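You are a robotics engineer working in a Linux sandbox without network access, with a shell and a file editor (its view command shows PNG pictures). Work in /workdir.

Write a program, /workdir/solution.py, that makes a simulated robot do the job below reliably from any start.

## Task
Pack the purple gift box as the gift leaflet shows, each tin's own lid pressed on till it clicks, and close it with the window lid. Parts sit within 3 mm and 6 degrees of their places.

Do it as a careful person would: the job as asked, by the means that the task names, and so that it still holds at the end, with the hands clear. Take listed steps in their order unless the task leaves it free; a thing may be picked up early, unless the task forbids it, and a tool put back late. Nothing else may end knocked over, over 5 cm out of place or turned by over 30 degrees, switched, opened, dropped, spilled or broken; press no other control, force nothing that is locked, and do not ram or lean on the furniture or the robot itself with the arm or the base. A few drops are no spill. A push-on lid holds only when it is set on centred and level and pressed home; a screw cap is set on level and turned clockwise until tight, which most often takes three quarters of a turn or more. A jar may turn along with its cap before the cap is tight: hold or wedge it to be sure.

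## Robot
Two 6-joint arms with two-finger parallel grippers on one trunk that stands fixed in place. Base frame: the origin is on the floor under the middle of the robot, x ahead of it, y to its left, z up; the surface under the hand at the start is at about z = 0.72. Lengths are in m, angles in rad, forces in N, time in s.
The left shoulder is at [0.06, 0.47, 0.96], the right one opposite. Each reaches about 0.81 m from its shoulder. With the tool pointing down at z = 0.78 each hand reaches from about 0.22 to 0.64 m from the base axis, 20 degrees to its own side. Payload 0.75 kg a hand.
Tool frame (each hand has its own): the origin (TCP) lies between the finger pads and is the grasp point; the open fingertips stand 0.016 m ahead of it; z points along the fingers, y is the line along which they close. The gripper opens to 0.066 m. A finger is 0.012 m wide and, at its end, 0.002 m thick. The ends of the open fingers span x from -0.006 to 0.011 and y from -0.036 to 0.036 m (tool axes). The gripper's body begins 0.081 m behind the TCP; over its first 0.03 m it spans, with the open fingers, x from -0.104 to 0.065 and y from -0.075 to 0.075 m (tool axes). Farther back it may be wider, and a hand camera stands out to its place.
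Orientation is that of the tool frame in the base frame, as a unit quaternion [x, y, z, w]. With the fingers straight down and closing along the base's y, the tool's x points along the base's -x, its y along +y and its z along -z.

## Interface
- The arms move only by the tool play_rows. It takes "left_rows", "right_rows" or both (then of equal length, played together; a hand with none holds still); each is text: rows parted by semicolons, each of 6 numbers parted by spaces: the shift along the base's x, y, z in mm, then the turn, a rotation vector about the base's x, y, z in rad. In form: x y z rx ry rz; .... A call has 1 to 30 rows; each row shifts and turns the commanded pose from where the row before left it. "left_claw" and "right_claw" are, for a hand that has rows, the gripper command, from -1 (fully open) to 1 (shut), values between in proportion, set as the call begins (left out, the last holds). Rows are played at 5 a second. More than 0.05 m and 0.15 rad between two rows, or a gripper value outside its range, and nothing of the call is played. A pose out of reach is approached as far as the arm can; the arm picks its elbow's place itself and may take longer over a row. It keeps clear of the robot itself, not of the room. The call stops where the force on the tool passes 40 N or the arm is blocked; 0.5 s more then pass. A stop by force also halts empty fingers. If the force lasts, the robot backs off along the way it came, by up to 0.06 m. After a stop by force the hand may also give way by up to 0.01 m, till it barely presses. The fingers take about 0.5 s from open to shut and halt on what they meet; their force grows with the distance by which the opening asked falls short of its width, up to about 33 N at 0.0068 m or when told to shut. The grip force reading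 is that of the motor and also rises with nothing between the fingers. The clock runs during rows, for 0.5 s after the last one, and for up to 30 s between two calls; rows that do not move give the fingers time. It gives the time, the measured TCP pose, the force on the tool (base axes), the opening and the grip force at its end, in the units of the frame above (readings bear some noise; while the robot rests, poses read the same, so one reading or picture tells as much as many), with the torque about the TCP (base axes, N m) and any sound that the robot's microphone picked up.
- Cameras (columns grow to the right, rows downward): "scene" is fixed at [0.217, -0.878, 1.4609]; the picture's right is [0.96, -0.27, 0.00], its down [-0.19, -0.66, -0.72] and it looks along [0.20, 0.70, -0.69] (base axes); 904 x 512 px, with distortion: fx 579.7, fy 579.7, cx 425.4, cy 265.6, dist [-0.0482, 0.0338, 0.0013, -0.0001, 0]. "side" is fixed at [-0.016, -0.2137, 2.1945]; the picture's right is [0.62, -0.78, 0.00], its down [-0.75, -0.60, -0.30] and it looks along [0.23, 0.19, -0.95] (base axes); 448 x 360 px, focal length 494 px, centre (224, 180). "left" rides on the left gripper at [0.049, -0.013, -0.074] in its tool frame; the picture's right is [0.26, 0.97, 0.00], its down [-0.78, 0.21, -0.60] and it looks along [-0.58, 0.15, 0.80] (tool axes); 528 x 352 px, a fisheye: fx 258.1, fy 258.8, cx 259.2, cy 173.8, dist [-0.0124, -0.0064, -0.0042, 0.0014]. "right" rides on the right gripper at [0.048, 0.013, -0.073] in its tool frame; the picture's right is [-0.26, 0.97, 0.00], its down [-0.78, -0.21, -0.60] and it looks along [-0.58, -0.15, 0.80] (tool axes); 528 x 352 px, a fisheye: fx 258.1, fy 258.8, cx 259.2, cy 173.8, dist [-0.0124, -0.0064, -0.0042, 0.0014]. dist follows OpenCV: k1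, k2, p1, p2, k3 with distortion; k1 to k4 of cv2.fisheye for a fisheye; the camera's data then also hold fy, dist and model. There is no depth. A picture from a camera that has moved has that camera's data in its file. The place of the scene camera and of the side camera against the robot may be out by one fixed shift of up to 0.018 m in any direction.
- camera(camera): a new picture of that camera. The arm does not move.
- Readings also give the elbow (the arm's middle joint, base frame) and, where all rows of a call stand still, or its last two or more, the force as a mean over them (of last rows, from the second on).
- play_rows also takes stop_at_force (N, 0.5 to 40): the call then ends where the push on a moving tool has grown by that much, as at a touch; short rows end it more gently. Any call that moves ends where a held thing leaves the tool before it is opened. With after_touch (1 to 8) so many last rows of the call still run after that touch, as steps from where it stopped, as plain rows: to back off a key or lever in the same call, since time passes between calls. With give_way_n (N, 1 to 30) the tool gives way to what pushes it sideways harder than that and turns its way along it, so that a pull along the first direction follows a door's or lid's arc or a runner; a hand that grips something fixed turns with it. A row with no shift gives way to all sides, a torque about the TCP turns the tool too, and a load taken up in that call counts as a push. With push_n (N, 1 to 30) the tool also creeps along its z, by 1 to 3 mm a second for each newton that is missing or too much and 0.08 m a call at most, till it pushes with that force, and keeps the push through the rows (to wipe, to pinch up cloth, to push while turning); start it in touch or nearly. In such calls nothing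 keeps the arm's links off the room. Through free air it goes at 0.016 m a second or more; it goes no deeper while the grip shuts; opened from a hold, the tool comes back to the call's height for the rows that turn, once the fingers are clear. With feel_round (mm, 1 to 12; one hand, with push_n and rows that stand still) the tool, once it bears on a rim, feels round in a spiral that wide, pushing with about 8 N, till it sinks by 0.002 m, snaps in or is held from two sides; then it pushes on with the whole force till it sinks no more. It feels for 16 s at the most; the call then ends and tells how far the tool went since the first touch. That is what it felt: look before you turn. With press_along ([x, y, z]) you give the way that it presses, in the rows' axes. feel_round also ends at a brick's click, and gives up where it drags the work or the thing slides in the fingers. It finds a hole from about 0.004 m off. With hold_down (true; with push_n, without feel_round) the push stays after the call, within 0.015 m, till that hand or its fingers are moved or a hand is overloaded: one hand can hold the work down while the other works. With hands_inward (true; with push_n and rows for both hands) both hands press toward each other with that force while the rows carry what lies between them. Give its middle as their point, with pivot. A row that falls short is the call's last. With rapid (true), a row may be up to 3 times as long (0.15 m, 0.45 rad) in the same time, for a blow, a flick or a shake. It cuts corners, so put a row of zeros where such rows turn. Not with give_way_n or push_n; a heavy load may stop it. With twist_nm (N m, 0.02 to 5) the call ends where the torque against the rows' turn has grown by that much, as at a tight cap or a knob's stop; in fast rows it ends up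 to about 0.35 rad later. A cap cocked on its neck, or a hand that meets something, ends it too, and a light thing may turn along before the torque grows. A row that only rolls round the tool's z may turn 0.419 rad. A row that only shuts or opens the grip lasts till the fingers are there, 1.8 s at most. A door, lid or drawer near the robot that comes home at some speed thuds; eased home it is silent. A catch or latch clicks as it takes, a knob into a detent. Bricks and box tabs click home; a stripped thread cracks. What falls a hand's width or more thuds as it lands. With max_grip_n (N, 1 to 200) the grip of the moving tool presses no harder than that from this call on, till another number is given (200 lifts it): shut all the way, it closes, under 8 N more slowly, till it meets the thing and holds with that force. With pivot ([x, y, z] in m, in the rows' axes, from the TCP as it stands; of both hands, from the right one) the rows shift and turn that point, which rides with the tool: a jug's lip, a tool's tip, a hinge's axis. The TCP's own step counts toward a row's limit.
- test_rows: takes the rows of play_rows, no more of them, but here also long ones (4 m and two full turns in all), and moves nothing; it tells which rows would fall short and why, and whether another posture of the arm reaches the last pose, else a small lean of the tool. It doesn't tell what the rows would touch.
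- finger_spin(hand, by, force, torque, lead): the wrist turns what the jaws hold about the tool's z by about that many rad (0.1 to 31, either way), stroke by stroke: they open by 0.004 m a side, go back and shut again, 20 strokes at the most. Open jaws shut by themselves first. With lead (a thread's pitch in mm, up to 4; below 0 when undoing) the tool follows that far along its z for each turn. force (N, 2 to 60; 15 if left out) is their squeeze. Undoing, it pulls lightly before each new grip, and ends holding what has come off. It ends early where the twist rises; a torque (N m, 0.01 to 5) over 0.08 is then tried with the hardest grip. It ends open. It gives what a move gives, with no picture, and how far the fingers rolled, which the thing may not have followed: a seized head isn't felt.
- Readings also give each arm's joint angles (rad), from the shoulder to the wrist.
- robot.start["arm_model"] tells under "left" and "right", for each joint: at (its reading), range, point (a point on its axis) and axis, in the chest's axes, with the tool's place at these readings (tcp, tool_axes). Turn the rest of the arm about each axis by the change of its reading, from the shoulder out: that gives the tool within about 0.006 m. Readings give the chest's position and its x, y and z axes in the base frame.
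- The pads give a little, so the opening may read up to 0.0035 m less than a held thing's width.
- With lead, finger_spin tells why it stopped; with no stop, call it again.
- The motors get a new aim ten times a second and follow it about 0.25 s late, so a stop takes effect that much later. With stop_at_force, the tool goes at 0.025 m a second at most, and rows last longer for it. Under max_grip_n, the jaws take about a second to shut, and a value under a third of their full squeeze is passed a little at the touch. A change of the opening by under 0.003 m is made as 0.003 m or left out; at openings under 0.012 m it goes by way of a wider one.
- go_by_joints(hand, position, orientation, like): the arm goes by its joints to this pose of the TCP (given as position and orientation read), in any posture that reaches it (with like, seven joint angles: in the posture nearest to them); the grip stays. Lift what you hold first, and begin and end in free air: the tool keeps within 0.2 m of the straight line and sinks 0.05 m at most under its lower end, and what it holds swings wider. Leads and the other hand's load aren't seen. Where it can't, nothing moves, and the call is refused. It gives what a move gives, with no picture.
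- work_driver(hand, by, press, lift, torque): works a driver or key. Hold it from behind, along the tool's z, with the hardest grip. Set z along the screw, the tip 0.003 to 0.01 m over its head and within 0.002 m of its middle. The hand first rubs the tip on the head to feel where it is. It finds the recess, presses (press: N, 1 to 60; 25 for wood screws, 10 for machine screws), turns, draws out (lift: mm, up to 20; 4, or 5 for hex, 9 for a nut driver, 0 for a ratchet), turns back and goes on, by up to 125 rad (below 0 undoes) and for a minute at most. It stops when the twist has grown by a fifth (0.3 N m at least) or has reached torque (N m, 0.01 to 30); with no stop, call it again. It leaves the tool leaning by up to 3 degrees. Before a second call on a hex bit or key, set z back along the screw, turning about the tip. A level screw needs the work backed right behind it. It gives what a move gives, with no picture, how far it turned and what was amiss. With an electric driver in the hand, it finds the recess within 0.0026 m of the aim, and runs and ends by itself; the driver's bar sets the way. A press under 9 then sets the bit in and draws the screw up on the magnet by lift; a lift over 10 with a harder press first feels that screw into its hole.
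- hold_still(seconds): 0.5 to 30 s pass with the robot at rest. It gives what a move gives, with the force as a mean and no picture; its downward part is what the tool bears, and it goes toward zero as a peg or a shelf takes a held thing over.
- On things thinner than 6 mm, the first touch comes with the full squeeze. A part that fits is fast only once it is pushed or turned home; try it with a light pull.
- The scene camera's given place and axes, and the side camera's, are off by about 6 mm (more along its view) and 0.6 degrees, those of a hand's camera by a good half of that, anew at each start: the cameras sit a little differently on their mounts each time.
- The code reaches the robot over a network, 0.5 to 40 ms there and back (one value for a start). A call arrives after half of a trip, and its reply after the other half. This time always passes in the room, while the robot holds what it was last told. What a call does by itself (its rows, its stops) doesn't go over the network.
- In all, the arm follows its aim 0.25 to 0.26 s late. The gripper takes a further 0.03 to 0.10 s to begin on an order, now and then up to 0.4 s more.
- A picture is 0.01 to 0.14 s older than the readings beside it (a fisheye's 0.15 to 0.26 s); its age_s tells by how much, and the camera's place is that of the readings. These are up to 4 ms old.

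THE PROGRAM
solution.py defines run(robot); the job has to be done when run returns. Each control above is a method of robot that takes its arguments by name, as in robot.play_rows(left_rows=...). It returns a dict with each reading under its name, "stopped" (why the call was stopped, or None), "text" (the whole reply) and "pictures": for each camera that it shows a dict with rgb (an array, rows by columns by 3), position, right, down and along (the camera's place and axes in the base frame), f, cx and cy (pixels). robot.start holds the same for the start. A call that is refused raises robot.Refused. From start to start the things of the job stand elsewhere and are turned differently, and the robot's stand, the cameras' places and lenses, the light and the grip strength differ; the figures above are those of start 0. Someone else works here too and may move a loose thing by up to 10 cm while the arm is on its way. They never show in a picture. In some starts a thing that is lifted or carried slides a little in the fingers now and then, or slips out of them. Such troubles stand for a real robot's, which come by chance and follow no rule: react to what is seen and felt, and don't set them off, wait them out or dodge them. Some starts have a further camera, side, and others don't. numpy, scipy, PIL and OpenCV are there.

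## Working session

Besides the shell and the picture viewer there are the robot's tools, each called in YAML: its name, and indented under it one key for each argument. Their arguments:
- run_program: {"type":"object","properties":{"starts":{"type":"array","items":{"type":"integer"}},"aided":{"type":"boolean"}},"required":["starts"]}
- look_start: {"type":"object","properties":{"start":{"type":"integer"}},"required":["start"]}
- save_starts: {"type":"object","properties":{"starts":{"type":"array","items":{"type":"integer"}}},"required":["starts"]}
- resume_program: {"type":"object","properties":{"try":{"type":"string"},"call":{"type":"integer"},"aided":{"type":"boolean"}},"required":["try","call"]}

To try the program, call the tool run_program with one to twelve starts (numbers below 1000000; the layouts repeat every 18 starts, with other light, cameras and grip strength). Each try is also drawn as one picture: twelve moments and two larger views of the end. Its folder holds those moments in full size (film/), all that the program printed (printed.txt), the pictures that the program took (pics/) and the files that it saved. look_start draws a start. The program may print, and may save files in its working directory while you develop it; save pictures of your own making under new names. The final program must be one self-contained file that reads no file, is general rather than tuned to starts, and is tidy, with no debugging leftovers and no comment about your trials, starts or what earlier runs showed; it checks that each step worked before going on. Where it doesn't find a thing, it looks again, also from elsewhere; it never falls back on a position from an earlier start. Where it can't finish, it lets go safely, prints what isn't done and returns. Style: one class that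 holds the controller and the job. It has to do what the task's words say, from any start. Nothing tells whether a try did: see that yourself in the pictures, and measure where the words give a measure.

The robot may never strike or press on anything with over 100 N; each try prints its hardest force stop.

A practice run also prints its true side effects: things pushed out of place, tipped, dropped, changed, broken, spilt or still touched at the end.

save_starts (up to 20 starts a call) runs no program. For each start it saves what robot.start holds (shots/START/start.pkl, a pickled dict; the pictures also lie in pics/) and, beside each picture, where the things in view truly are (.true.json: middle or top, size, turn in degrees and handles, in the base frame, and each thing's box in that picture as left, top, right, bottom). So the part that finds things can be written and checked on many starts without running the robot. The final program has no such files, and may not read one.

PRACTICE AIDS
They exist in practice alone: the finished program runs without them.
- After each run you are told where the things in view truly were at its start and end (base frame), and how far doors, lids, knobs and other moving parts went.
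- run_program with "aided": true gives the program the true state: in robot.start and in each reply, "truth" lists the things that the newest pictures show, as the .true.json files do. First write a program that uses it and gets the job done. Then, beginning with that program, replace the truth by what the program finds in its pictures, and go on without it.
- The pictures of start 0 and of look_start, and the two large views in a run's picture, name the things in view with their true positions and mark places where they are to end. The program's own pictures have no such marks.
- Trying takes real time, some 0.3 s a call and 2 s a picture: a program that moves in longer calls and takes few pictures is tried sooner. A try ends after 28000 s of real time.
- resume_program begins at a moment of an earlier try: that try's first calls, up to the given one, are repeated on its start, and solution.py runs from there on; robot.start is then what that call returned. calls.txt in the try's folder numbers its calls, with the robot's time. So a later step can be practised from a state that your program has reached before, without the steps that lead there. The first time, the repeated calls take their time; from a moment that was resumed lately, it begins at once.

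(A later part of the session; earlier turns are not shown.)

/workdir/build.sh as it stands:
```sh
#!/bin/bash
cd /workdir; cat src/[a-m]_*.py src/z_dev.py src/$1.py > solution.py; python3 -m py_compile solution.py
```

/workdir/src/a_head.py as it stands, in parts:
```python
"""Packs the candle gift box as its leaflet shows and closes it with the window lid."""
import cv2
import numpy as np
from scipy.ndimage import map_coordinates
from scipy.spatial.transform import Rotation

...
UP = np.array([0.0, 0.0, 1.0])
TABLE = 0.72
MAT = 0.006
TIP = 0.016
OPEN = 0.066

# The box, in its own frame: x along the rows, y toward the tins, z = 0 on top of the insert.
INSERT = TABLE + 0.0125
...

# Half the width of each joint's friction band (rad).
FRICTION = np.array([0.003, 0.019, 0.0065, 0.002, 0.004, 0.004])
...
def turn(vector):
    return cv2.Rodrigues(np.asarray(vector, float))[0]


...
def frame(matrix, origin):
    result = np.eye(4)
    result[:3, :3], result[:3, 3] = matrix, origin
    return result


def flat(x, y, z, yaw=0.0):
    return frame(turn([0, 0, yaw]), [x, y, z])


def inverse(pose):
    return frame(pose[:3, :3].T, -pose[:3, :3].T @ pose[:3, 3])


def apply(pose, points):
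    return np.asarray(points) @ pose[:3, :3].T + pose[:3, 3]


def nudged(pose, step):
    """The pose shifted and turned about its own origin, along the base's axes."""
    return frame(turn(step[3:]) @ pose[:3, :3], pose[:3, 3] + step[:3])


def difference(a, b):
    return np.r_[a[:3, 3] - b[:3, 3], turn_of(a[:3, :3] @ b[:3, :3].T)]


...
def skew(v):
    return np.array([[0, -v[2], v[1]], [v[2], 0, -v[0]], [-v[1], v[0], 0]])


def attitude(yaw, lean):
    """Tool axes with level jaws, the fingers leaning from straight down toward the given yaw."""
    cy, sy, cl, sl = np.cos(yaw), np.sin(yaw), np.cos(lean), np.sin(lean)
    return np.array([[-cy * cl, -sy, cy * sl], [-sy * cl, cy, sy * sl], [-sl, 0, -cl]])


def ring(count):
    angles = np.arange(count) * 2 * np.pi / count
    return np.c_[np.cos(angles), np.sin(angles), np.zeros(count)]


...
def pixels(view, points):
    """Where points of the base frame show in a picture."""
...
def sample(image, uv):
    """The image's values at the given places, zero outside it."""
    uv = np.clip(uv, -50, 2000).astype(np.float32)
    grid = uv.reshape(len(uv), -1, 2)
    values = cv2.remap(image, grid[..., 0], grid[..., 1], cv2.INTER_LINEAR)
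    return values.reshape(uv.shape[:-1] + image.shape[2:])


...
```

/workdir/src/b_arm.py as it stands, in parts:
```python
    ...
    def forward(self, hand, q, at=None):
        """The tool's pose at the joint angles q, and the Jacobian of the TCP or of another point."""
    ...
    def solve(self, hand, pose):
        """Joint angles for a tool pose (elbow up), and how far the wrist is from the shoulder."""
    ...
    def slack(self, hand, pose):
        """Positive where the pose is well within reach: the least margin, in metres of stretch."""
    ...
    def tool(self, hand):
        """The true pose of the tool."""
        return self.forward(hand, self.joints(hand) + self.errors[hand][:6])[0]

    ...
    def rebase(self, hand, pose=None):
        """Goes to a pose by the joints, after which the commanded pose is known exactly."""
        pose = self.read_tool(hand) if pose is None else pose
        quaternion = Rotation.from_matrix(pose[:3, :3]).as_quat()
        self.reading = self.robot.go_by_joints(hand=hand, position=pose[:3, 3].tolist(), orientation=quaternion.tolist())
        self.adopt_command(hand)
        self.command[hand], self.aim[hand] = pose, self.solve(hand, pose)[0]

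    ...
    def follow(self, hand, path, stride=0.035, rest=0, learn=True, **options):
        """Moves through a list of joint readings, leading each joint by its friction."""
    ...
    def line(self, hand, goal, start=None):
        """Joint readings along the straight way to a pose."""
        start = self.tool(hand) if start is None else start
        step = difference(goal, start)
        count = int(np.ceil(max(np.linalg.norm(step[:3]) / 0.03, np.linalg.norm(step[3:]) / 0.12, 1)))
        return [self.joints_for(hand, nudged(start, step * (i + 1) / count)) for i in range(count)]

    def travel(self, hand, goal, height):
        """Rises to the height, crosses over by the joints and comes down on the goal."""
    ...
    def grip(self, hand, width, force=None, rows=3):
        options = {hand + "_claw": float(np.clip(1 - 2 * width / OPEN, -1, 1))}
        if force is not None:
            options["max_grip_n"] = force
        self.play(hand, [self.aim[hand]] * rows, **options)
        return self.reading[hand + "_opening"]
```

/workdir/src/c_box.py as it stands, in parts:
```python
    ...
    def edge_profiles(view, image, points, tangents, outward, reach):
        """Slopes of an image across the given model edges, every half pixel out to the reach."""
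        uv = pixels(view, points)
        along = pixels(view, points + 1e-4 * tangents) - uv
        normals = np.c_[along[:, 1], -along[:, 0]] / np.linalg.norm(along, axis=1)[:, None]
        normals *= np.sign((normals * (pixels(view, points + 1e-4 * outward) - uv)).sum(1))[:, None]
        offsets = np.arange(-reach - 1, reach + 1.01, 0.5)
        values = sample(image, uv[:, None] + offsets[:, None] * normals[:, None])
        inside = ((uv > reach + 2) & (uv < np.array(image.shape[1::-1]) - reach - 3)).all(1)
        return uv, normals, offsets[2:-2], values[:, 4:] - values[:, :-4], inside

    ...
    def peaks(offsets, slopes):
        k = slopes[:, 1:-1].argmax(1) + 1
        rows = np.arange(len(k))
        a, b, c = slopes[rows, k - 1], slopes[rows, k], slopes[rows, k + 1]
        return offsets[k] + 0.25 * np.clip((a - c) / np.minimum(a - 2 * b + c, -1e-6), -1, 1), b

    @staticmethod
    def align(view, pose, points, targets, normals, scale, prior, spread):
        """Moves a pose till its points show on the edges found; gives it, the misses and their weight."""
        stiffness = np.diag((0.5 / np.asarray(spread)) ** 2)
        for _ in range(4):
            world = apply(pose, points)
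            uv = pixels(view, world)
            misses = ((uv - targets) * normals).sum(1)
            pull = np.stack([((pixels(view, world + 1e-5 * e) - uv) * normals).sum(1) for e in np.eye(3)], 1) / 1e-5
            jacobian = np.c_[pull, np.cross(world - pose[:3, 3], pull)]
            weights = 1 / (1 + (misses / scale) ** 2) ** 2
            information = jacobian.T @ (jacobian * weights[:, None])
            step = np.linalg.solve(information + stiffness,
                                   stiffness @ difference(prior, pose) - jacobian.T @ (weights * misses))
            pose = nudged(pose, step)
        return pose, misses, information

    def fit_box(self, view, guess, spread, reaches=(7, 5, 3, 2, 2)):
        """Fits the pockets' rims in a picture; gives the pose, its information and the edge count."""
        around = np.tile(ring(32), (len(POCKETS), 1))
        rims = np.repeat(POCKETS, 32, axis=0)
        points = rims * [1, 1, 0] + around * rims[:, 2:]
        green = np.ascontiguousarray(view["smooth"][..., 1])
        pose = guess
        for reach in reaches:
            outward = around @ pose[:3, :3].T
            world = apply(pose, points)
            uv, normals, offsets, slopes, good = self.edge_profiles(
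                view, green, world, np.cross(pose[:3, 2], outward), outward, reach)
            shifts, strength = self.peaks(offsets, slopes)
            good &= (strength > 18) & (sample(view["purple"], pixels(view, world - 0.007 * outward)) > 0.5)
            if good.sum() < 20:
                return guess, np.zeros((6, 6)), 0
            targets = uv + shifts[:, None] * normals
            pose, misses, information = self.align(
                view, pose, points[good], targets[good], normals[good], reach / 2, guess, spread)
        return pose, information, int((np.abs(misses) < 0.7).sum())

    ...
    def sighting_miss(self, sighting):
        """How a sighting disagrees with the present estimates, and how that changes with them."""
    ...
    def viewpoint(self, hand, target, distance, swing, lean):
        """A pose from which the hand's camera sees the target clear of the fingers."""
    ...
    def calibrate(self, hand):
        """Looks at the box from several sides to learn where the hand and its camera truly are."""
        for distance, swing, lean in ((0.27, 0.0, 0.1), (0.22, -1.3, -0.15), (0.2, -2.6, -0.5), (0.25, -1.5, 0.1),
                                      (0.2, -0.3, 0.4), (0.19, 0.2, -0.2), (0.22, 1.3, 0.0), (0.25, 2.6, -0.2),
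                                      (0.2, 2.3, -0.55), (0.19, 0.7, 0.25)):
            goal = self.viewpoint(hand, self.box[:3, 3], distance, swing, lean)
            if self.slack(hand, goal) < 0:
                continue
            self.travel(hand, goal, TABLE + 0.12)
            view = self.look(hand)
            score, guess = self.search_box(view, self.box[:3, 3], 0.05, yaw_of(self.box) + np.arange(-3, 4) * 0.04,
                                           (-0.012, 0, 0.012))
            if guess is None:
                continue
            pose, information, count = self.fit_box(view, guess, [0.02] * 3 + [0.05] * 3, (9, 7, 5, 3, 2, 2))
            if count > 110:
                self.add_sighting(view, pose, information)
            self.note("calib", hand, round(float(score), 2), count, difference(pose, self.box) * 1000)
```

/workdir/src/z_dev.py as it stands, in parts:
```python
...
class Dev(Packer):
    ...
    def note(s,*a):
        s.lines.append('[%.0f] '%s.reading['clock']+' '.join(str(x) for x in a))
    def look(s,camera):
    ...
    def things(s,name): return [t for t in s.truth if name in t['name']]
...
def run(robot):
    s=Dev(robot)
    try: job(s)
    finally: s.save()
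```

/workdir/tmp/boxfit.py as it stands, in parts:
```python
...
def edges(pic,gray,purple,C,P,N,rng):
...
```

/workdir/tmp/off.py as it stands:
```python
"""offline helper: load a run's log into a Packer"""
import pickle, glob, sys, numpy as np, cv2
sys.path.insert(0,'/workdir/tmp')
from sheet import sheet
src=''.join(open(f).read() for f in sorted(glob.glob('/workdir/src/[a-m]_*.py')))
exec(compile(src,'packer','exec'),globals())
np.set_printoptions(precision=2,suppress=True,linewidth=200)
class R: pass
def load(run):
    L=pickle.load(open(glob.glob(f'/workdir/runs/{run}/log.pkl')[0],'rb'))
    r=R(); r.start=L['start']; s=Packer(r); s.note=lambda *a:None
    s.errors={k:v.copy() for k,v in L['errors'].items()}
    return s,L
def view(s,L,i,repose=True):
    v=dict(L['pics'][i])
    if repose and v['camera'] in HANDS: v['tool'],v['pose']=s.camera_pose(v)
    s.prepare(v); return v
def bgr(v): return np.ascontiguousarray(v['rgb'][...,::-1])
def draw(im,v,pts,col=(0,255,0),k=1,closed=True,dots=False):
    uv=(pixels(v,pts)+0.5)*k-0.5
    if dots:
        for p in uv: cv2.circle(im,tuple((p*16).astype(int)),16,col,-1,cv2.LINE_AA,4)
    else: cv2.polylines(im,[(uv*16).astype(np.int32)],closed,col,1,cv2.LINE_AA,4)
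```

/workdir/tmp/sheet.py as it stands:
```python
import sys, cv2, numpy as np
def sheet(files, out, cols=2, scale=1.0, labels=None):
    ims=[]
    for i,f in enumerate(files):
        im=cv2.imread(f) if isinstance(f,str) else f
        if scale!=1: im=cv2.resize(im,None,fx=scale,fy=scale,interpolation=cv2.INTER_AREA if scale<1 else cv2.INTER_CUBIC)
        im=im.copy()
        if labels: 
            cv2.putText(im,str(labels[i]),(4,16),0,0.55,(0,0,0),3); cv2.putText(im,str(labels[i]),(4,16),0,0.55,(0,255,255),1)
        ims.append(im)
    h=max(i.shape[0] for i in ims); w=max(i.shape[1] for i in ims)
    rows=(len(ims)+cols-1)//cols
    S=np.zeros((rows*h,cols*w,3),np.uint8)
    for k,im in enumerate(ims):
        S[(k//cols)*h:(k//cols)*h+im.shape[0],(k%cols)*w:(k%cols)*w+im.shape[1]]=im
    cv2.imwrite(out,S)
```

View /workdir/tmp/a.png

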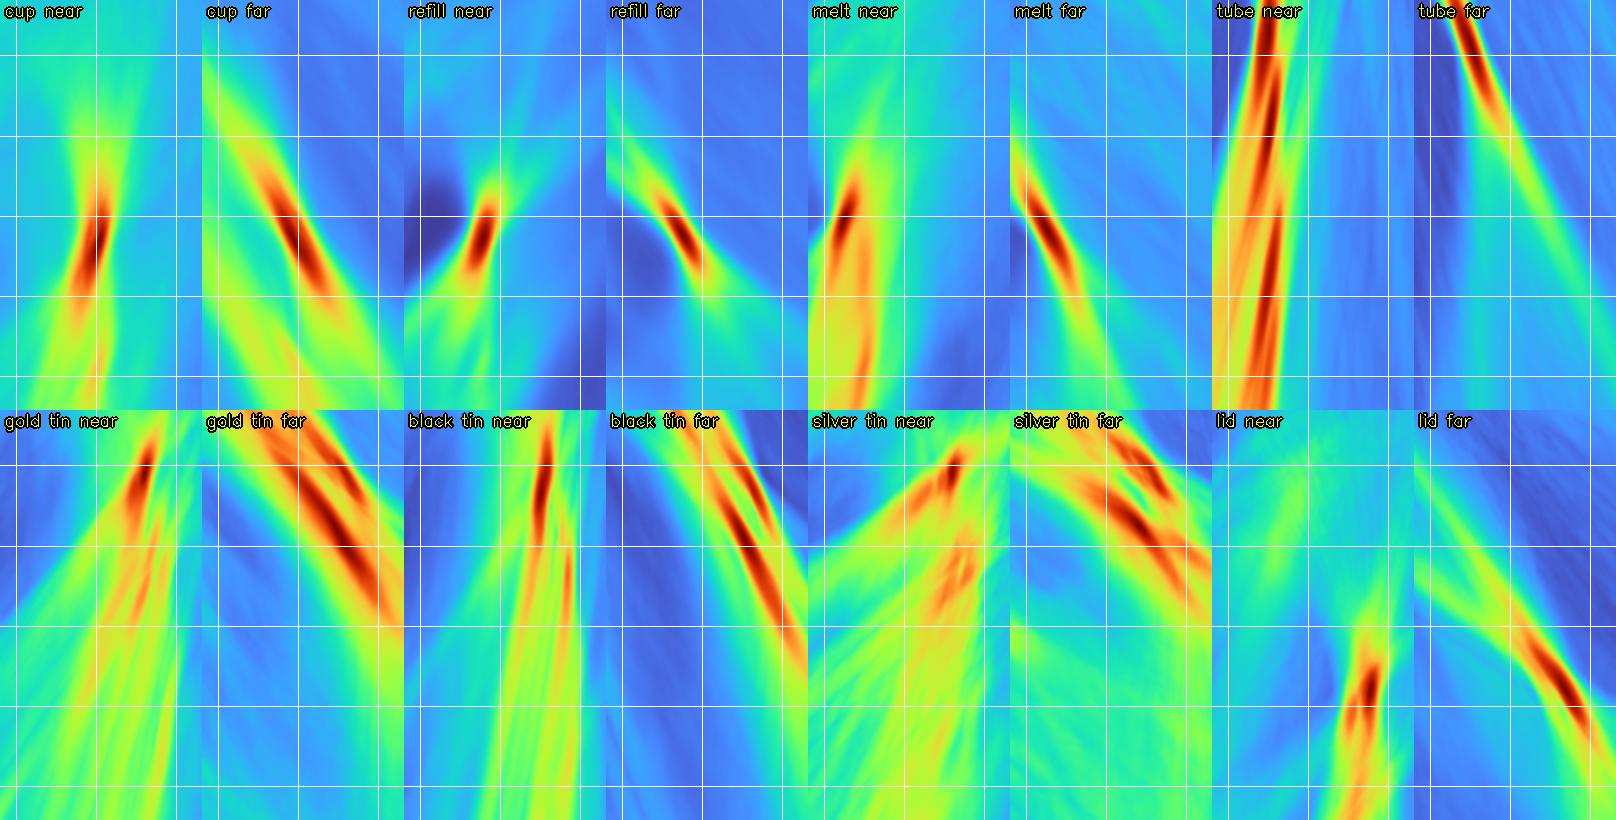

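```bash
cd /workdir
python3 - <<'EOF'
p='src/a_head.py'; t=open(p).read()
t=t.replace('''# Half the width of each''','''# Round parts: greatest radius, height, the radius and height of the fingertips' hold, the grip (N), and
# the circles that show as edges (height, radius, 1 if seen from outside or -1 if through the mouth).
Shape = namedtuple("Shape", "radius height waist tips grip edges")
SHAPES = {
    "cup": Shape(0.0205, 0.017, 0.0205, 0.0075, 14, [(0.017, 0.0202, 0), (0.0005, 0.0202, 1), (0.0015, 0.019, -1)]),
    "refill": Shape(0.018, 0.0175, 0.018, 0.008, 14, [(0.0175, 0.0177, 0), (0.0005, 0.0178, 1)]),
    "melt": Shape(0.015, 0.019, 0.015, 0.007, 14, [(0.019, 0.0125, 0), (0.0005, 0.0148, 1)]),
    "tube": Shape(0.015, 0.042, 0.015, 0.024, 14, [(0.042, 0.015, 0), (0.0005, 0.0148, 1)]),
    "tin": Shape(0.028, 0.039, 0.027, 0.019, 25, [(0.039, 0.0258, 0), (0.031, 0.025, -1), (0.0005, 0.027, 1)]),
    "lid": Shape(0.028, 0.012, 0.028, 0.003, 20, [(0.012, 0.0273, 0), (0.0005, 0.028, 1)]),
}

# Half the width of each''')
t=t.replace('import cv2\n','from collections import namedtuple\n\nimport cv2\n').replace('from scipy.ndimage import map_coordinates\n','')
t=t.replace('''def ring(count):''','''def firmness(spread, axes=np.eye(3), lever=np.zeros(3)):
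    """Weight of a belief in a pose whose spreads hold along the given axes, at a point off its origin."""
    change = np.block([[axes.T, -axes.T @ skew(lever)], [np.zeros((3, 3)), axes.T]])
    return change.T @ np.diag(np.asarray(spread, float) ** -2) @ change


def ring(count):''')
open(p,'w').write(t)
p='src/c_box.py'; t=open(p).read()
t=t.replace('''def align(view, pose, points, targets, normals, scale, prior, spread):''','''def align(view, pose, points, targets, normals, scale, prior, belief):''')
t=t.replace('''        stiffness = np.diag((0.5 / np.asarray(spread)) ** 2)
''','''        stiffness = belief * PIXEL ** 2
''')
t=t.replace('''def fit_box(self, view, guess, spread, reaches''','''def fit_box(self, view, guess, belief, reaches''').replace("reach / 2, guess, spread)","reach / 2, guess, belief)")
t=t.replace("self.fit_box(view, guess, [0.02] * 3 + [0.05] * 3,","self.fit_box(view, guess, firmness([0.02] * 3 + [0.05] * 3),")
t=t.replace('''        inside = ((uv > reach + 2) & (uv < np.array(image.shape[1::-1]) - reach - 3)).all(1)
''','''        inside = sample(view["free"], uv[:, None] + offsets[::2, None] * normals[:, None]).all(1)
''')
open(p,'w').write(t)
p='src/a_head.py'; t=open(p).read()
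t=t.replace("OPEN = 0.066\n","OPEN = 0.066\nPIXEL = 1.0\n")
open(p,'w').write(t)
EOF
cat > src/d_parts.py <<'EOF'
    # ---------------------------------------------------------------- measuring the round parts

    @staticmethod
    def visible_edges(view, shape, pose, count=60):
        """Points of a part's edge circles that the camera can see, and their outward directions."""
        eye = apply(inverse(pose), view["pose"][:3, 3])
        around, mouth = ring(count), shape.edges[0][1]
        points, outward = [], []
        for height, radius, side in shape.edges:
            circle = around * radius + height * UP
            at_top = circle + (eye - circle) * (shape.height - height) / (eye[2] - height)
            seen = side * (np.hypot(*at_top.T[:2]) - mouth) >= abs(side) * 0.002
            if side > 0:
                seen &= around @ eye > radius + 0.004
            points.append(circle[seen])
            outward.append(around[seen])
        return np.concatenate(points), np.concatenate(outward)

    @staticmethod
    def edge_field(view):
        """For each pixel, how strong its edge is and which way it runs (as a doubled angle)."""
        if "field" not in view:
            image = cv2.GaussianBlur(view["smooth"], (0, 0), 0.6)
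            dx, dy = cv2.Sobel(image, -1, 1, 0) / 4, cv2.Sobel(image, -1, 0, 1) / 4
            field = np.dstack([(dx * dx - dy * dy).sum(2), (2 * dx * dy).sum(2)])
            size = np.linalg.norm(field, axis=2, keepdims=True) + 1e-6
            view["field"] = field / size * np.sqrt(size) / (np.sqrt(size) + 14)
        return view["field"]

    def match_part(self, view, shape, poses, costs, reach):
        """Slides each pose's edges over the picture, up to reach pixels; gives the best score and pose."""
        field, free = self.edge_field(view), view["free"].astype(np.float32)
        layers = np.pad(np.dstack([field * free[..., None], free]), ((100, 100), (100, 100), (0, 0)))
        size = 2 * reach + 1
        best = (-1.0, poses[0])
        for pose, cost in zip(poses, costs):
            points, outward = self.visible_edges(view, shape, pose)
            world = apply(pose, points)
            uv = pixels(view, world)
            along = pixels(view, world + 1e-4 * np.cross(UP, outward) @ pose[:3, :3].T) - uv
            angles = 2 * np.arctan2(along[:, 0], -along[:, 1])
            corners = np.clip(np.round(uv).astype(int) + 100 - reach, 0, np.array(layers.shape[1::-1]) - size)
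            windows = np.array([layers[v:v + size, u:u + size] for u, v in corners])
            total = np.tensordot(np.cos(angles), windows[..., 0], 1) + np.tensordot(np.sin(angles), windows[..., 1], 1)
            scores = total / np.maximum(windows[..., 2].sum(0), 0.5 * len(points)) - cost
            row, column = np.unravel_index(scores.argmax(), scores.shape)
            if scores[row, column] > best[0]:
                best = (scores[row, column], self.shifted(view, pose, shape.height, [column - reach, row - reach]))
        return best

    @staticmethod
    def shifted(view, pose, height, shift):
        """The pose moved level so that its point at the given height shows shifted by so many pixels."""
        spots = apply(pose, height * UP) + np.array([[0, 0, 0], [1e-4, 0, 0], [0, 1e-4, 0]])
        uv = pixels(view, spots)
        step = np.linalg.solve((uv[1:] - uv[0]).T / 1e-4, shift)
        return nudged(pose, np.r_[step, np.zeros(4)])

    def fit_part(self, view, shape, pose, prior, belief):
        """Draws a part's pose onto its edges; gives it and the share of its visible edges that fit."""
        for reach in (2.5, 2, 1.5):
            points, outward = self.visible_edges(view, shape, pose)
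            outward = outward @ pose[:3, :3].T
            uv, normals, offsets, slopes, free = self.edge_profiles(
                view, view["smooth"], apply(pose, points), np.cross(pose[:3, 2], outward), outward, reach)
            shifts, strength = self.peaks(offsets, np.linalg.norm(slopes, axis=2))
            good = free & (strength > 9) & (np.abs(shifts) < reach - 0.3)
            if good.sum() < 12:
                return pose, 0.0
            targets = uv + shifts[:, None] * normals
            pose, misses, _ = self.align(view, pose, points[good], targets[good], normals[good], 1.2, prior, belief)
        return pose, (np.abs(misses) < 0.8).sum() / max(free.sum(), 30)

    def measure_part(self, view, shape, spot, reach=0.012):
        """The pose of a part that stands, level or tilted, with its top near the spot; and the fit's score."""
        poses, costs = [], []
        leans = [np.zeros(3)] + list(ring(8) * 0.17) + list(ring(12) * 0.34)
        for lean in leans:
            for foot in (0.0, MAT) if not lean.any() else (MAT / 2 + 0.001,):
                axes = turn(lean)
                poses.append(frame(axes, [*(spot[:2] - shape.height * axes[:2, 2]), TABLE + foot]))
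                costs.append(0.1 * np.linalg.norm(lean))
        distance = np.linalg.norm(view["pose"][:3, 3] - apply(poses[0], shape.height * UP))
        score, pose = self.match_part(view, shape, poses, costs, int(reach / distance * view["f"]))
        belief = firmness([0.01, 0.01, 0.002, 0.08, 0.08, 0.001], lever=shape.height * pose[:3, 2])
        pose, share = self.fit_part(view, shape, pose, pose, belief)
        return pose, score, share
EOF
cd tmp && cat > b4.py <<'EOF'
from off import *
import time
KEY={'cup':'cup','refill':'refill','melt':'melt','tube':'tube','candle':'tin','lid':'lid'}
ims=[];lab=[]
for run in('007_start0','007_start5','007_start16'):
    s,L=load(run); B=L['pics'][-1]['box']; b=[t for t in L['pics'][0]['truth'] if 'box' in t['name']][0]
    M=B@inverse(flat(*b['centre'][:2],INSERT,np.radians(b['yaw'])))
    for i,p in enumerate(L['pics']):
        if not p['tag'].startswith('close'): continue
        v=view(s,L,i); name=p['tag'][6:]
        t=min([t for t in p['truth'] if t['name']==name],key=lambda t:np.linalg.norm(np.array(t['centre'])-v['tool'][:3,3]))
        k=[KEY[k] for k in KEY if k in name][0]; sh=SHAPES[k]; c=apply(M,t['centre'])
        t0=time.time(); P,sc,share=s.measure_part(v,sh,c)
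        mid=apply(P,t['size'][2]/2*UP)
        print(run[4:],i,name[:14].ljust(14),'sc %.2f %.2f'%(sc,share),((mid-c)*1000).round(1),'tilt %.1f/%d'%(np.degrees(np.arccos(P[2,2])),t['tilt']),'%.2fs'%(time.time()-t0))
        if k=='tin' or t['tilt']>3:
            K=2; im=cv2.resize(bgr(v),None,fx=K,fy=K,interpolation=cv2.INTER_CUBIC); draw(im,v,apply(P,s.visible_edges(v,sh,P)[0]),(255,255,0),K,dots=True)
            uv=pixels(v,mid).astype(int)*K; im=cv2.copyMakeBorder(im,200,200,200,200,0)
            ims.append(im[uv[1]+70:uv[1]+330,uv[0]+70:uv[0]+330]); lab.append(f'{run[9:]} {i}')
sheet(ims,'a.png',6,1,lab)
EOF
python3 b4.py
```

```text
start0 14 gold gift cand sc 0.67 0.83 [-1.8 -1.1  2.2] tilt 0.8/0 0.08s
start0 15 black gift can sc 0.77 0.69 [-1.3 -1.4 -0.4] tilt 1.4/0 0.10s
start0 16 silver gift ca sc 0.51 0.64 [ 2.2 -2.2 -2.2] tilt 6.8/0 0.04s
start0 17 pink wax melt  sc 0.62 0.70 [ 0.3  0.5 -1.4] tilt 1.1/0 0.03s
start0 18 green wax melt sc 0.58 0.79 [ 0.6  1.5 -4.7] tilt 1.5/0 0.03s
start0 19 orange wax mel sc 0.57 0.79 [ 2.3 -1.2 -2.7] tilt 2.2/0 0.03s
start0 20 blue match tub sc 0.69 0.84 [-0.1  1.3 -3.1] tilt 2.1/0 0.03s
start0 39 red tea light  sc 0.58 0.87 [-1.2 -1.1 -3.1] tilt 20.6/17 0.04s
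start0 40 tea light refi sc 0.79 0.82 [-0.7 -0.3 -1.8] tilt 3.1/0 0.03s
start0 41 red tea light  sc 0.63 0.71 [-1.  -2.1 -2.1] tilt 2.1/0 0.04s
start0 42 tea light refi sc 0.75 0.87 [-0.8 -0.6 -0.9] tilt 3.5/0 0.03s
start0 43 red tea light  sc 0.61 0.70 [-1.2 -1.1 -1.5] tilt 1.9/0 0.04s
start0 44 tea light refi sc 0.73 0.86 [-0.4 -1.  -1.2] tilt 4.8/0 0.03s
start0 45 red tea light  sc 0.72 0.75 [-0.7 -2.1 -1.5] tilt 3.3/0 0.04s
start0 46 tea light refi sc 0.69 0.90 [ 0.5 -1.1 -1.2] tilt 11.2/13 0.03s
start5 14 gold gift cand sc 0.68 0.92 [ 1.7 -0.5  0.6] tilt 0.3/0 0.04s
start5 15 black gift can sc 0.75 0.88 [ 0.8 -0.7  2.5] tilt 9.2/0 0.04s
start5 16 silver gift ca sc 0.54 0.69 [ 0.9 -1.1  0.4] tilt 1.5/0 0.04s
start5 17 pink wax melt  sc 0.60 0.71 [ 1.4  0.2 -1.5] tilt 1.3/0 0.03s
start5 18 green wax melt sc 0.53 0.75 [ 2.5  0.5 -4.1] tilt 1.0/0 0.03s
start5 19 orange wax mel sc 0.60 0.62 [-3.5 -0.3  1.1] tilt 8.6/0 0.04s
start5 20 blue match tub sc 0.67 0.80 [ 4.1  0.2 -5.8] tilt 2.2/0 0.03s
start5 39 red tea light  sc 0.65 0.71 [ 2.8 -0.4 -2.7] tilt 3.1/0 0.04s
start5 40 tea light refi sc 0.76 0.94 [ 2.4 -1.  -1.7] tilt 17.0/19 0.03s
start5 41 red tea light  sc 0.64 0.68 [ 2.3 -0.5 -1.5] tilt 1.9/0 0.04s
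start5 42 tea light refi sc 0.87 0.91 [ 1.9 -0.7 -1. ] tilt 2.9/0 0.03s
start5 43 red tea light  sc 0.62 0.67 [ 1.7 -1.  -1.7] tilt 3.6/0 0.04s
start5 44 tea light refi sc 0.83 0.87 [ 1.7 -0.6 -1.3] tilt 3.0/0 0.03s
start5 45 red tea light  sc 0.73 0.65 [ 0.8 -1.6  0.2] tilt 2.9/0 0.04s
start5 46 tea light refi sc 0.75 0.82 [ 1.7 -0.8 -2.5] tilt 1.8/0 0.04s
start16 14 gold gift cand sc 0.66 0.85 [0.4 0.5 1.6] tilt 0.9/0 0.04s
start16 15 black gift can sc 0.74 0.70 [ 3.7 -2.2 -3.5] tilt 3.8/0 0.04s
start16 16 silver gift ca sc 0.65 0.76 [ 0.6 -0.6 -1.3] tilt 1.6/0 0.05s
start16 17 pink wax melt  sc 0.65 0.73 [ 2.   0.1 -1.1] tilt 1.7/0 0.04s
start16 18 green wax melt sc 0.57 0.70 [ 3.   0.2 -3.5] tilt 1.5/0 0.04s
start16 19 orange wax mel sc 0.55 0.77 [ 3.6  0.7 -3.5] tilt 1.7/0 0.03s
start16 20 blue match tub sc 0.66 0.94 [ 1.5  0.4 -0.4] tilt 0.1/0 0.03s
start16 39 red tea light  sc 0.64 0.69 [ 2.3  0.1 -3.4] tilt 2.3/0 0.04s
start16 40 tea light refi sc 0.81 0.94 [ 1.8  0.6 -2.6] tilt 2.1/0 0.03s
start16 41 red tea light  sc 0.57 0.65 [ 1.8  0.4 -3.2] tilt 17.7/14 0.04s
start16 42 tea light refi sc 0.84 1.00 [ 1.   0.5 -2.1] tilt 2.1/0 0.03s
start16 43 red tea light  sc 0.67 0.78 [ 1.4 -0.2 -1.2] tilt 2.6/0 0.04s
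start16 44 tea light refi sc 0.83 0.95 [ 1.5  0.4 -1.1] tilt 2.3/0 0.03s
start16 45 red tea light  sc 0.68 0.71 [ 1.6 -0.7 -0.6] tilt 3.2/0 0.03s
start16 46 tea light refi sc 0.85 0.95 [ 1.5 -0.3 -1.1] tilt 2.7/0 0.03s
```

View /workdir/tmp/a.png

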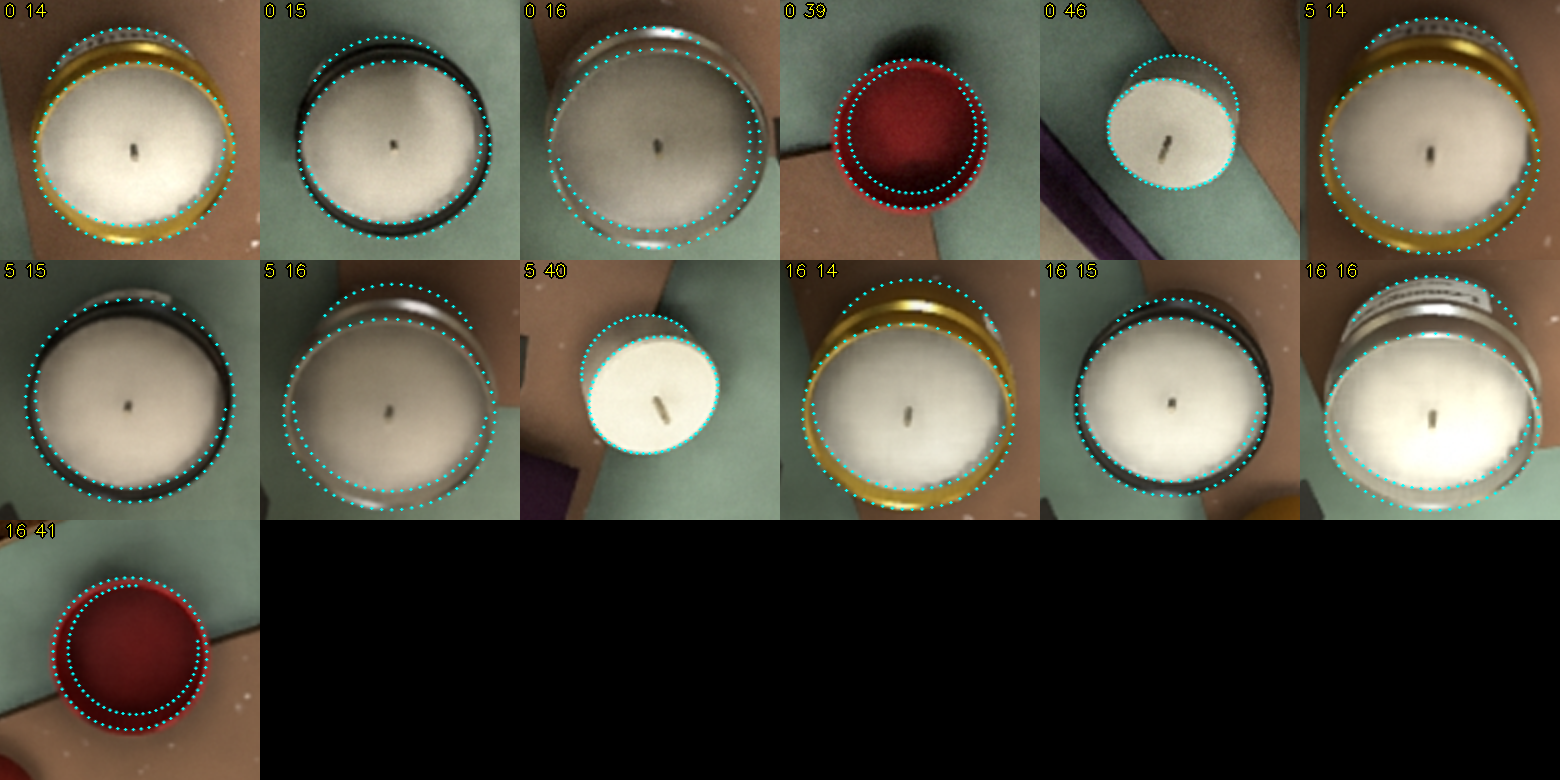

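```bash
cd /workdir && cat >> src/z_dev.py <<'EOF'
KEY={'cup':'cup','refill':'refill','melt':'melt','tube':'tube','candle':'tin','lid':'lid'}
def kind_of(name): return [KEY[k] for k in KEY if k in name][0]
def home(h): return frame(attitude(0,0),[0.33,0.47*(1 if h=='left' else -1),0.98])
EOF
cat > src/x3.py <<'EOF'
def job(s):
    T0=list(s.truth)
    b=s.things('box')[0]; s.box=B0=flat(*b['centre'][:2],INSERT,np.radians(b['yaw']))
    s.rebase('left',home('left')); s.rebase('right')
    s.objs=[]
    for h in ('right','left'):
        sg=1 if h=='left' else -1; sh0=s.links[h]['shoulder']
        s.tag='calib'; s.calibrate(h); s.note('errors',s.errors[h]*1000,[round(float(np.linalg.norm(s.sighting_miss(x)[0])),1) for x in s.sightings])
        M=s.box@inverse(B0)
        todo=[(t['name'],apply(M,t['centre'])) for t in T0 if 'box' not in t['name'] and t['centre'][1]*sg>0 and t['tilt']==0]
        if h=='left': todo=todo[:4]
        else:
            s.tag='survey'; s.travel(h,s.viewpoint(h,np.array([0.47,-0.3,TABLE]),0.27,0,0.1),0.86); v=s.look(h); found=[]
            sp=[(x,y) for x in np.arange(.3,.66,.03) for y in np.arange(-.42,-.18,.03)]
            for x,y in sp:
                if min(np.hypot(x-c[0],y-c[1]) for n,c in todo)<0.045: continue
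                sc,P=s.match_part(v,SHAPES['lid'],[flat(x,y,TABLE+MAT)],[0],18); found.append((sc,P[:3,3]))
            for sc,c in sorted(found,key=lambda f:-f[0]):
                if sum(n=='lid' for n,_ in todo)<3 and min(np.linalg.norm(c[:2]-d[:2]) for n,d in todo)>0.05: todo.append(('lid',c)); s.note('lid',sc,c*1000)
        for k,(name,c) in enumerate(todo):
            sh=SHAPES[kind_of(name)]; d=c[:2]-sh0[:2]; out=np.arctan2(d[1],d[0]); s.tag=f'round {k} {name}'
            if np.linalg.norm(d)>0.59: continue
            s.travel(h,frame(attitude(out,0),[*c[:2],TABLE+MAT+sh.height+0.045]),0.83); P,sc,share=s.measure_part(s.look(h),sh,c); c=P[:3,3]
            for sw in (0,-2.3,-1.15,1.15,2.3):
                s.travel(h,frame(attitude(out+sw,0),[*c[:2],TABLE+MAT+sh.height+TIP+0.006]),0.80); s.look(h); s.pics[-1]['part']=P
        s.travel(h,home(h),0.9); s.grip(h,0)
        bx=s.box[:3,3]
        spots=[(bx[0]+0.15,bx[1]+sg*0.07),(bx[0]+0.13,-0.53)] if h=='right' else [(bx[0]+0.11,0.075+bx[1]+0.08),(bx[0]-0.1,0.47),(bx[0]-0.17,0.46)]
        if h=='right': spots+=[(bx[0]-0.03,-0.5),(bx[0]-0.165,-0.08)]
        for x,y in spots:
            d=np.array([x,y])-sh0[:2]; G=frame(attitude(np.arctan2(d[1],d[0]),0),[x,y,TABLE+TIP+0.012])
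            if s.slack(h,G)<0: continue
            s.travel(h,G,0.83); zs=[]
            for dz in(-0.016,-0.024,-0.034):
                s.follow(h,s.line(h,nudged(G,np.r_[0,0,dz,0,0,0])),stride=0.01,rest=1,learn=False); zs.append(s.tool(h)[2,3]-TIP-TABLE)
            s.note('touch',h,round(x,2),round(y,2),np.array(zs)*1000,s.reading[h+'_force'],'xy',(s.tool(h)[:2,3]-[x,y])*1000); s.tag='touch'; s.look(h)
        s.travel(h,home(h),0.9); s.grip(h,OPEN)
EOF
./build.sh x3
```

```text
(no output)
```

run_program:
  starts: [0,5]
  aided: true

```text
start 0: the program ran to its end; ended at 459 s after 220 calls; force stops 5, the hardest at 66 N; side effects: none; picture: runs/010_start0/film.png
truly, at the start (base frame, m): purple gift box middle [0.42, -0.05, 0.73], turned -90.0 degrees; gold gift candle middle [0.443, -0.395, 0.745], turned -90.0 degrees; black gift candle middle [0.319, -0.49, 0.739], turned -24.0 degrees; silver gift candle middle [0.548, -0.405, 0.745], turned 174.0 degrees; red tea light cup middle [0.244, 0.38, 0.734], turned 129.0 degrees; tea light refill middle [0.386, 0.367, 0.74], turned -26.0 degrees; red tea light cup middle [0.272, 0.281, 0.734], turned 0.0 degrees; tea light refill middle [0.359, 0.261, 0.74], turned 125.0 degrees; red tea light cup middle [0.316, 0.335, 0.734], turned -179.0 degrees; tea light refill middle [0.369, 0.161, 0.74], turned 92.0 degrees; red tea light cup middle [0.283, 0.139, 0.734], turned -111.0 degrees; tea light refill middle [0.369, 0.098, 0.737], turned 106.0 degrees; pink wax melt middle [0.441, -0.225, 0.735], turned 0.0 degrees; green wax melt middle [0.35, -0.199, 0.735], turned -180.0 degrees; orange wax melt middle [0.611, -0.232, 0.73], turned 97.0 degrees; blue match tube middle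 [0.271, -0.274, 0.747], turned -26.0 degrees
truly, at the end (base frame, m): purple gift box middle [0.42, -0.05, 0.73], turned -90.0 degrees; gold gift candle middle [0.365, -0.379, 0.745], turned -90.0 degrees; black gift candle middle [0.319, -0.49, 0.739], turned -24.0 degrees; silver gift candle middle [0.548, -0.405, 0.745], turned 174.0 degrees; red tea light cup middle [0.244, 0.38, 0.734], turned 129.0 degrees; tea light refill middle [0.386, 0.367, 0.74], turned -26.0 degrees; red tea light cup middle [0.272, 0.281, 0.734], turned 0.0 degrees; tea light refill middle [0.359, 0.261, 0.74], turned 125.0 degrees; red tea light cup middle [0.316, 0.335, 0.734], turned -179.0 degrees; tea light refill middle [0.369, 0.161, 0.74], turned 92.0 degrees; red tea light cup middle [0.283, 0.139, 0.734], turned -111.0 degrees; tea light refill middle [0.369, 0.098, 0.737], turned 106.0 degrees; pink wax melt middle [0.441, -0.225, 0.735], turned 0.0 degrees; green wax melt middle [0.35, -0.199, 0.735], turned -180.0 degrees; orange wax melt middle [0.611, -0.232, 0.73], turned 97.0 degrees; blue match tube middle [0.271, -0.274, 0.747], turned -26.0 degrees

start 5: the program ran to its end; ended at 480 s after 237 calls; force stops 8, the hardest at 66 N; side effects: none; picture: runs/010_start5/film.png
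truly, at the start (base frame, m): purple gift box middle [0.483, 0.055, 0.73], turned -93.0 degrees; gold gift candle middle [0.493, -0.295, 0.745], turned -90.0 degrees; black gift candle middle [0.465, -0.394, 0.739], turned -75.0 degrees; silver gift candle middle [0.61, -0.318, 0.745], turned 67.0 degrees; red tea light cup middle [0.302, 0.45, 0.734], turned 119.0 degrees; tea light refill middle [0.399, 0.489, 0.739], turned 49.0 degrees; red tea light cup middle [0.312, 0.385, 0.734], turned -2.0 degrees; tea light refill middle [0.381, 0.383, 0.74], turned -2.0 degrees; red tea light cup middle [0.31, 0.314, 0.734], turned -2.0 degrees; tea light refill middle [0.379, 0.312, 0.74], turned -2.0 degrees; red tea light cup middle [0.336, 0.237, 0.734], turned 50.0 degrees; tea light refill middle [0.404, 0.217, 0.74], turned -16.0 degrees; pink wax melt middle [0.491, -0.125, 0.735], turned 0.0 degrees; green wax melt middle [0.436, -0.098, 0.735], turned -21.0 degrees; orange wax melt middle [0.692, -0.181, 0.73], turned 30.0 degrees; blue match tube middle [0.344, -0.303, 0.747], turned -41.0 degrees
truly, at the end (base frame, m): purple gift box middle [0.483, 0.055, 0.73], turned -93.0 degrees; gold gift candle middle [0.493, -0.295, 0.745], turned -90.0 degrees; black gift candle middle [0.465, -0.394, 0.739], turned -75.0 degrees; silver gift candle middle [0.61, -0.318, 0.745], turned 67.0 degrees; red tea light cup middle [0.31, 0.453, 0.734], turned 114.0 degrees; tea light refill middle [0.403, 0.489, 0.738], turned 52.0 degrees; red tea light cup middle [0.316, 0.385, 0.734], turned -2.0 degrees; tea light refill middle [0.386, 0.383, 0.74], turned -2.0 degrees; red tea light cup middle [0.314, 0.315, 0.734], turned -2.0 degrees; tea light refill middle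 [0.383, 0.312, 0.74], turned -2.0 degrees; red tea light cup middle [0.34, 0.237, 0.734], turned 49.0 degrees; tea light refill middle [0.408, 0.217, 0.74], turned -16.0 degrees; pink wax melt middle [0.491, -0.125, 0.735], turned 0.0 degrees; green wax melt middle [0.436, -0.098, 0.735], turned -21.0 degrees; orange wax melt middle [0.692, -0.181, 0.73], turned 30.0 degrees; blue match tube middle [0.344, -0.303, 0.747], turned -41.0 degrees
```

```bash
cd /workdir; for r in 0 5; do grep -a -v "pic\|calib" runs/010_start$r/log.txt | cut -c1-210; echo; done; grep -a -B3 -m1 -A2 '!!' runs/010_start0/log.txt | cut -c1-700
```

```text
[39] errors [-0.3 -5.9  0.  40.6 26.8 16.8 -3.4 -1.6 -8.9 -2.6 -1.2  0.5] [3.6, 1.5, 2.7, 2.3, 2.6, 1.0, 1.1, 1.3, 2.0, 2.3]
[44] lid 0.896697241804998 [ 426.6 -285.1  726. ]
[44] lid 0.7328615874740176 [ 551.6 -303.   726. ]
[44] lid 0.3983016646962303 [ 703.8 -215.1  726. ]
[273] !! stopped in row 2 (right hand): the force on the tool passed its limit at 46 N (the readings are from after the stop); the commanded pose is now the measured one ['stops so far: 1, the hardest at 46 N',
[273] touch right 0.54 -0.53 [2.7 2.4 3.2] [4.8, -0.4, 4.0] xy [ 1.2 -2.6]
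[280] !! stopped in row 2 (right hand): the force on the tool passed its limit at 43 N (the readings are from after the stop); the commanded pose is now the measured one ['stops so far: 2, the hardest at 46 N',
[281] !! stopped in row 4 (right hand): the force on the tool passed its limit at 60 N (the readings are from after the stop); the commanded pose is now the measured one ['stops so far: 3, the hardest at 60 N',
[281] touch right 0.38 -0.5 [1.6 2.1 1.9] [1.3, 0.2, 8.6] xy [1.8 0.1]
[290] touch right 0.25 -0.08 [22.6 19.2 12.8] [-1.6, -1.8, 3.5] xy [ 4.  -1.1]
[334] errors [  4.    0.4  -5.4 -32.3 -34.  -34.3  -1.8  -1.3  -3.9  -2.2  -2.   -2. ] [3.6, 1.5, 2.9, 2.3, 2.7, 1.2, 1.1, 1.3, 2.0, 2.2, 1.2, 1.6, 2.1, 2.1, 1.9, 1.6, 1.3, 2.9, 1.9, 3.6]
[453] !! stopped in row 2 (left hand): the force on the tool passed its limit at 59 N (the readings are from after the stop); the commanded pose is now the measured one ['stops so far: 4, the hardest at 60 N', 
[454] !! stopped in row 3 (left hand): the force on the tool passed its limit at 66 N (the readings are from after the stop); the commanded pose is now the measured one ['stops so far: 5, the hardest at 66 N', 
[454] touch left 0.32 0.47 [0.3 0.5 0.6] [-3.4, 0.7, -1.3] xy [3.  1.9]

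[35] errors [ -0.7   7.3  -9.7 -47.4  27.  -40.6   1.4  -1.7  -1.6  -1.6   2.1   0.1] [3.2, 2.6, 2.1, 3.4, 1.6, 6.6, 6.5, 1.6, 3.8, 7.5]
[38] lid 0.8254953334878276 [ 389.9 -223.2  726. ]
[38] lid 0.7544762440047357 [ 490.8 -214.8  726. ]
[38] lid 0.6703283429602568 [ 580.6 -214.8  726. ]
[290] touch right 0.62 -0.53 [ -3.1 -12.4 -21.9] [-12.7, -0.1, 4.0] xy [1.6 0.2]
[297] touch right 0.46 -0.5 [ -3.4 -11.6 -21. ] [-7.7, 1.1, 4.9] xy [-4.  -0.1]
[304] !! stopped in row 2 (right hand): the force on the tool passed its limit at 41 N (the readings are from after the stop); the commanded pose is now the measured one ['stops so far: 1, the hardest at 41 N',
[306] !! stopped in row 4 (right hand): the force on the tool passed its limit at 45 N (the readings are from after the stop); the commanded pose is now the measured one ['stops so far: 2, the hardest at 45 N',
[306] touch right 0.32 -0.08 [0.7 1.2 0.9] [1.6, 2.7, 5.4] xy [-1.1 -2.3]
[347] errors [-30.7   8.1 -13.4  44.  -34.6  84.7  -0.4   4.3   2.1   4.6   0.4   2.9] [3.3, 2.7, 1.8, 3.6, 2.1, 6.4, 6.4, 1.8, 3.9, 7.6, 2.8, 2.0, 2.3, 7.7, 3.3, 1.6, 2.0, 1.4, 2.5, 3.3]
[468] !! stopped in row 3 (left hand): the force on the tool passed its limit at 46 N (the readings are from after the stop); the commanded pose is now the measured one ['stops so far: 3, the hardest at 46 N', 
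[469] !! stopped in row 3 (left hand): the force on the tool passed its limit at 45 N (the readings are from after the stop); the commanded pose is now the measured one ['stops so far: 4, the hardest at 46 N', 
[470] !! stopped in row 4 (left hand): the force on the tool passed its limit at 62 N (the readings are from after the stop); the commanded pose is now the measured one ['stops so far: 5, the hardest at 62 N', 
[470] touch left 0.39 0.47 [6.  5.8 6.1] [-2.7, 0.2, -0.4] xy [ 3.3 -1.5]
[474] !! stopped in row 3 (left hand): the force on the tool passed its limit at 52 N (the readings are from after the stop); the commanded pose is now the measured one ['stops so far: 6, the hardest at 62 N', 
[475] !! stopped in row 3 (left hand): the force on the tool passed its limit at 66 N (the readings are from after the stop); the commanded pose is now the measured one ['stops so far: 7, the hardest at 66 N', 
[476] !! stopped in row 3 (left hand): the force on the tool passed its limit at 64 N (the readings are from after the stop); the commanded pose is now the measured one ['stops so far: 8, the hardest at 66 N', 
[476] touch left 0.32 0.46 [8.9 9.2 8.9] [3.9, 0.0, 4.2] xy [8. 0.]

[245] pic 56 right round 8 lid
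[251] pic 57 right round 8 lid
[255] pic 58 right round 8 lid
[273] !! stopped in row 2 (right hand): the force on the tool passed its limit at 46 N (the readings are from after the stop); the commanded pose is now the measured one ['stops so far: 1, the hardest at 46 N', 'stopped in row 2 (right hand): the force on the tool passed its limit at 46 N (the readings are from after the stop); the commanded pose is now the measured one']
[273] touch right 0.54 -0.53 [2.7 2.4 3.2] [4.8, -0.4, 4.0] xy [ 1.2 -2.6]
[273] pic 59 right touch
```

```bash
cd /workdir/tmp && cat > b5.py <<'EOF'
from off import *
s,L=load('010_start0')
for h,q0,aim,q,ok,rd,o in L['moves']:
    if 270<rd['clock']<292 or 450<rd['clock']<455:
        print(h[0],rd['clock'],ok,'q',q,'lead',((aim-q)*1000).round(0),'cmd-tool',(difference(s.forward(h,aim)[0],s.forward(h,q)[0])*1000).round(1)[:3],'z %.1f'%((s.forward(h,q+s.errors[h][:6])[0][2,3]-TIP-TABLE)*1000),rd[h+'_force'])
ids=[i for i,p in enumerate(L['pics']) if p['tag']=='touch']
sheet([bgr(L['pics'][i]) for i in ids],'a.png',4,0.7)
EOF
python3 b5.py; grep -a -A1 -B1 "28[5-9].* s\|290" ../runs/010_start0/calls.txt
```

```text
r 271.1 True q [-0.13  0.79  1.48 -0.05  0.85 -0.01] lead [  4.  12. -17.   1. -18.  -0.] cmd-tool [ 7.7  1.1 -1.9] z 2.9 [-17.6, 0.6, 13.5]
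r 272.2 True q [-0.13  0.79  1.48 -0.05  0.85 -0.01] lead [  4.  29.  -7.   5. -31.  -8.] cmd-tool [  2.4   2.5 -12.7] z 2.6 [-14.5, 0.0, 27.4]
r 273.2 False q [-0.13  0.79  1.48 -0.05  0.85 -0.01] lead [  3.  53. -22.   8. -51. -10.] cmd-tool [  7.1   2.1 -20.5] z 3.3 [4.8, -0.4, 4.0]
r 277.2 True q [-0.09  0.4   2.21 -0.03  0.49 -0.02] lead [  2.  26.   5.  -4. -13.   2.] cmd-tool [-5.   1.  -9.2] z 21.5 [0.2, -0.7, 3.8]
r 278.5 True q [-0.09  0.46  2.22 -0.04  0.43 -0.02] lead [ -2.  45.   1. -14. -16.  16.] cmd-tool [ -7.9  -1.  -14.6] z 1.7 [0.0, 1.5, 25.9]
r 279.6 False q [-0.09  0.45  2.22 -0.04  0.44 -0.01] lead [  2.  73. -15.  -7. -41.   7.] cmd-tool [ -1.6   0.5 -21.5] z 2.2 [0.4, -0.3, 8.2]
r 280.7 False q [-0.09  0.46  2.22 -0.03  0.44 -0.03] lead [ -1.  77. -23.  -7. -62.   5.] cmd-tool [  5.   -1.1 -22. ] z 2.0 [1.3, 0.2, 8.6]
r 286.3 True q [ 1.12  0.61  1.76 -0.05  0.73 -0.01] lead [ 10.  28. -11.   9.  -5.   1.] cmd-tool [-5.   2.3 -9.7] z 22.9 [1.1, 2.2, 3.6]
r 287.1 True q [ 1.12  0.61  1.76 -0.05  0.73 -0.01] lead [ 16.  97. -40.  24. -39. -10.] cmd-tool [ -8.2   7.4 -34. ] z 22.7 [1.3, 2.1, 4.1]
r 288.2 True q [ 1.12  0.62  1.76 -0.05  0.72 -0.02] lead [ 16. 110. -45.  24. -44.  -8.] cmd-tool [ -8.2   7.1 -38.7] z 19.3 [0.8, 1.8, 3.3]
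r 289.8 True q [ 1.12  0.63  1.77 -0.05  0.7  -0.02] lead [ 17. 121. -51.  20. -51.  -1.] cmd-tool [ -7.8   7.7 -42.4] z 12.9 [-1.6, -1.8, 3.5]
l 451.2 True q [-0.01  0.33  2.43  0.02  0.42  0.04] lead [  0. -14.   7.  13.  -8. -15.] cmd-tool [1.5 1.1 2.9] z 11.3 [0.6, -0.8, 3.9]
l 452.3 True q [-0.    0.37  2.43  0.02  0.37  0.04] lead [  4.   1.   9.  25. -16. -34.] cmd-tool [-1.5  2.6 -1.3] z 0.3 [-0.7, -2.5, 26.6]
l 453.3 False q [0.   0.37 2.43 0.03 0.37 0.04] lead [ -7.  33.  -8.  16. -43. -31.] cmd-tool [ 4.8 -1.  -8.1] z 0.5 [-1.9, 1.9, 1.4]
l 454.4 False q [0.01 0.36 2.45 0.02 0.35 0.03] lead [-12.  92. -31.   7. -51.  -1.] cmd-tool [  3.9  -2.9 -21.5] z 0.6 [-3.4, 0.7, -1.3]
135 280.8 s camera
136 286.3 s play_rows
137 287.1 s play_rows
138 288.2 s play_rows
139 289.8 s play_rows
140 289.8 s camera
141 295.8 s play_rows
```

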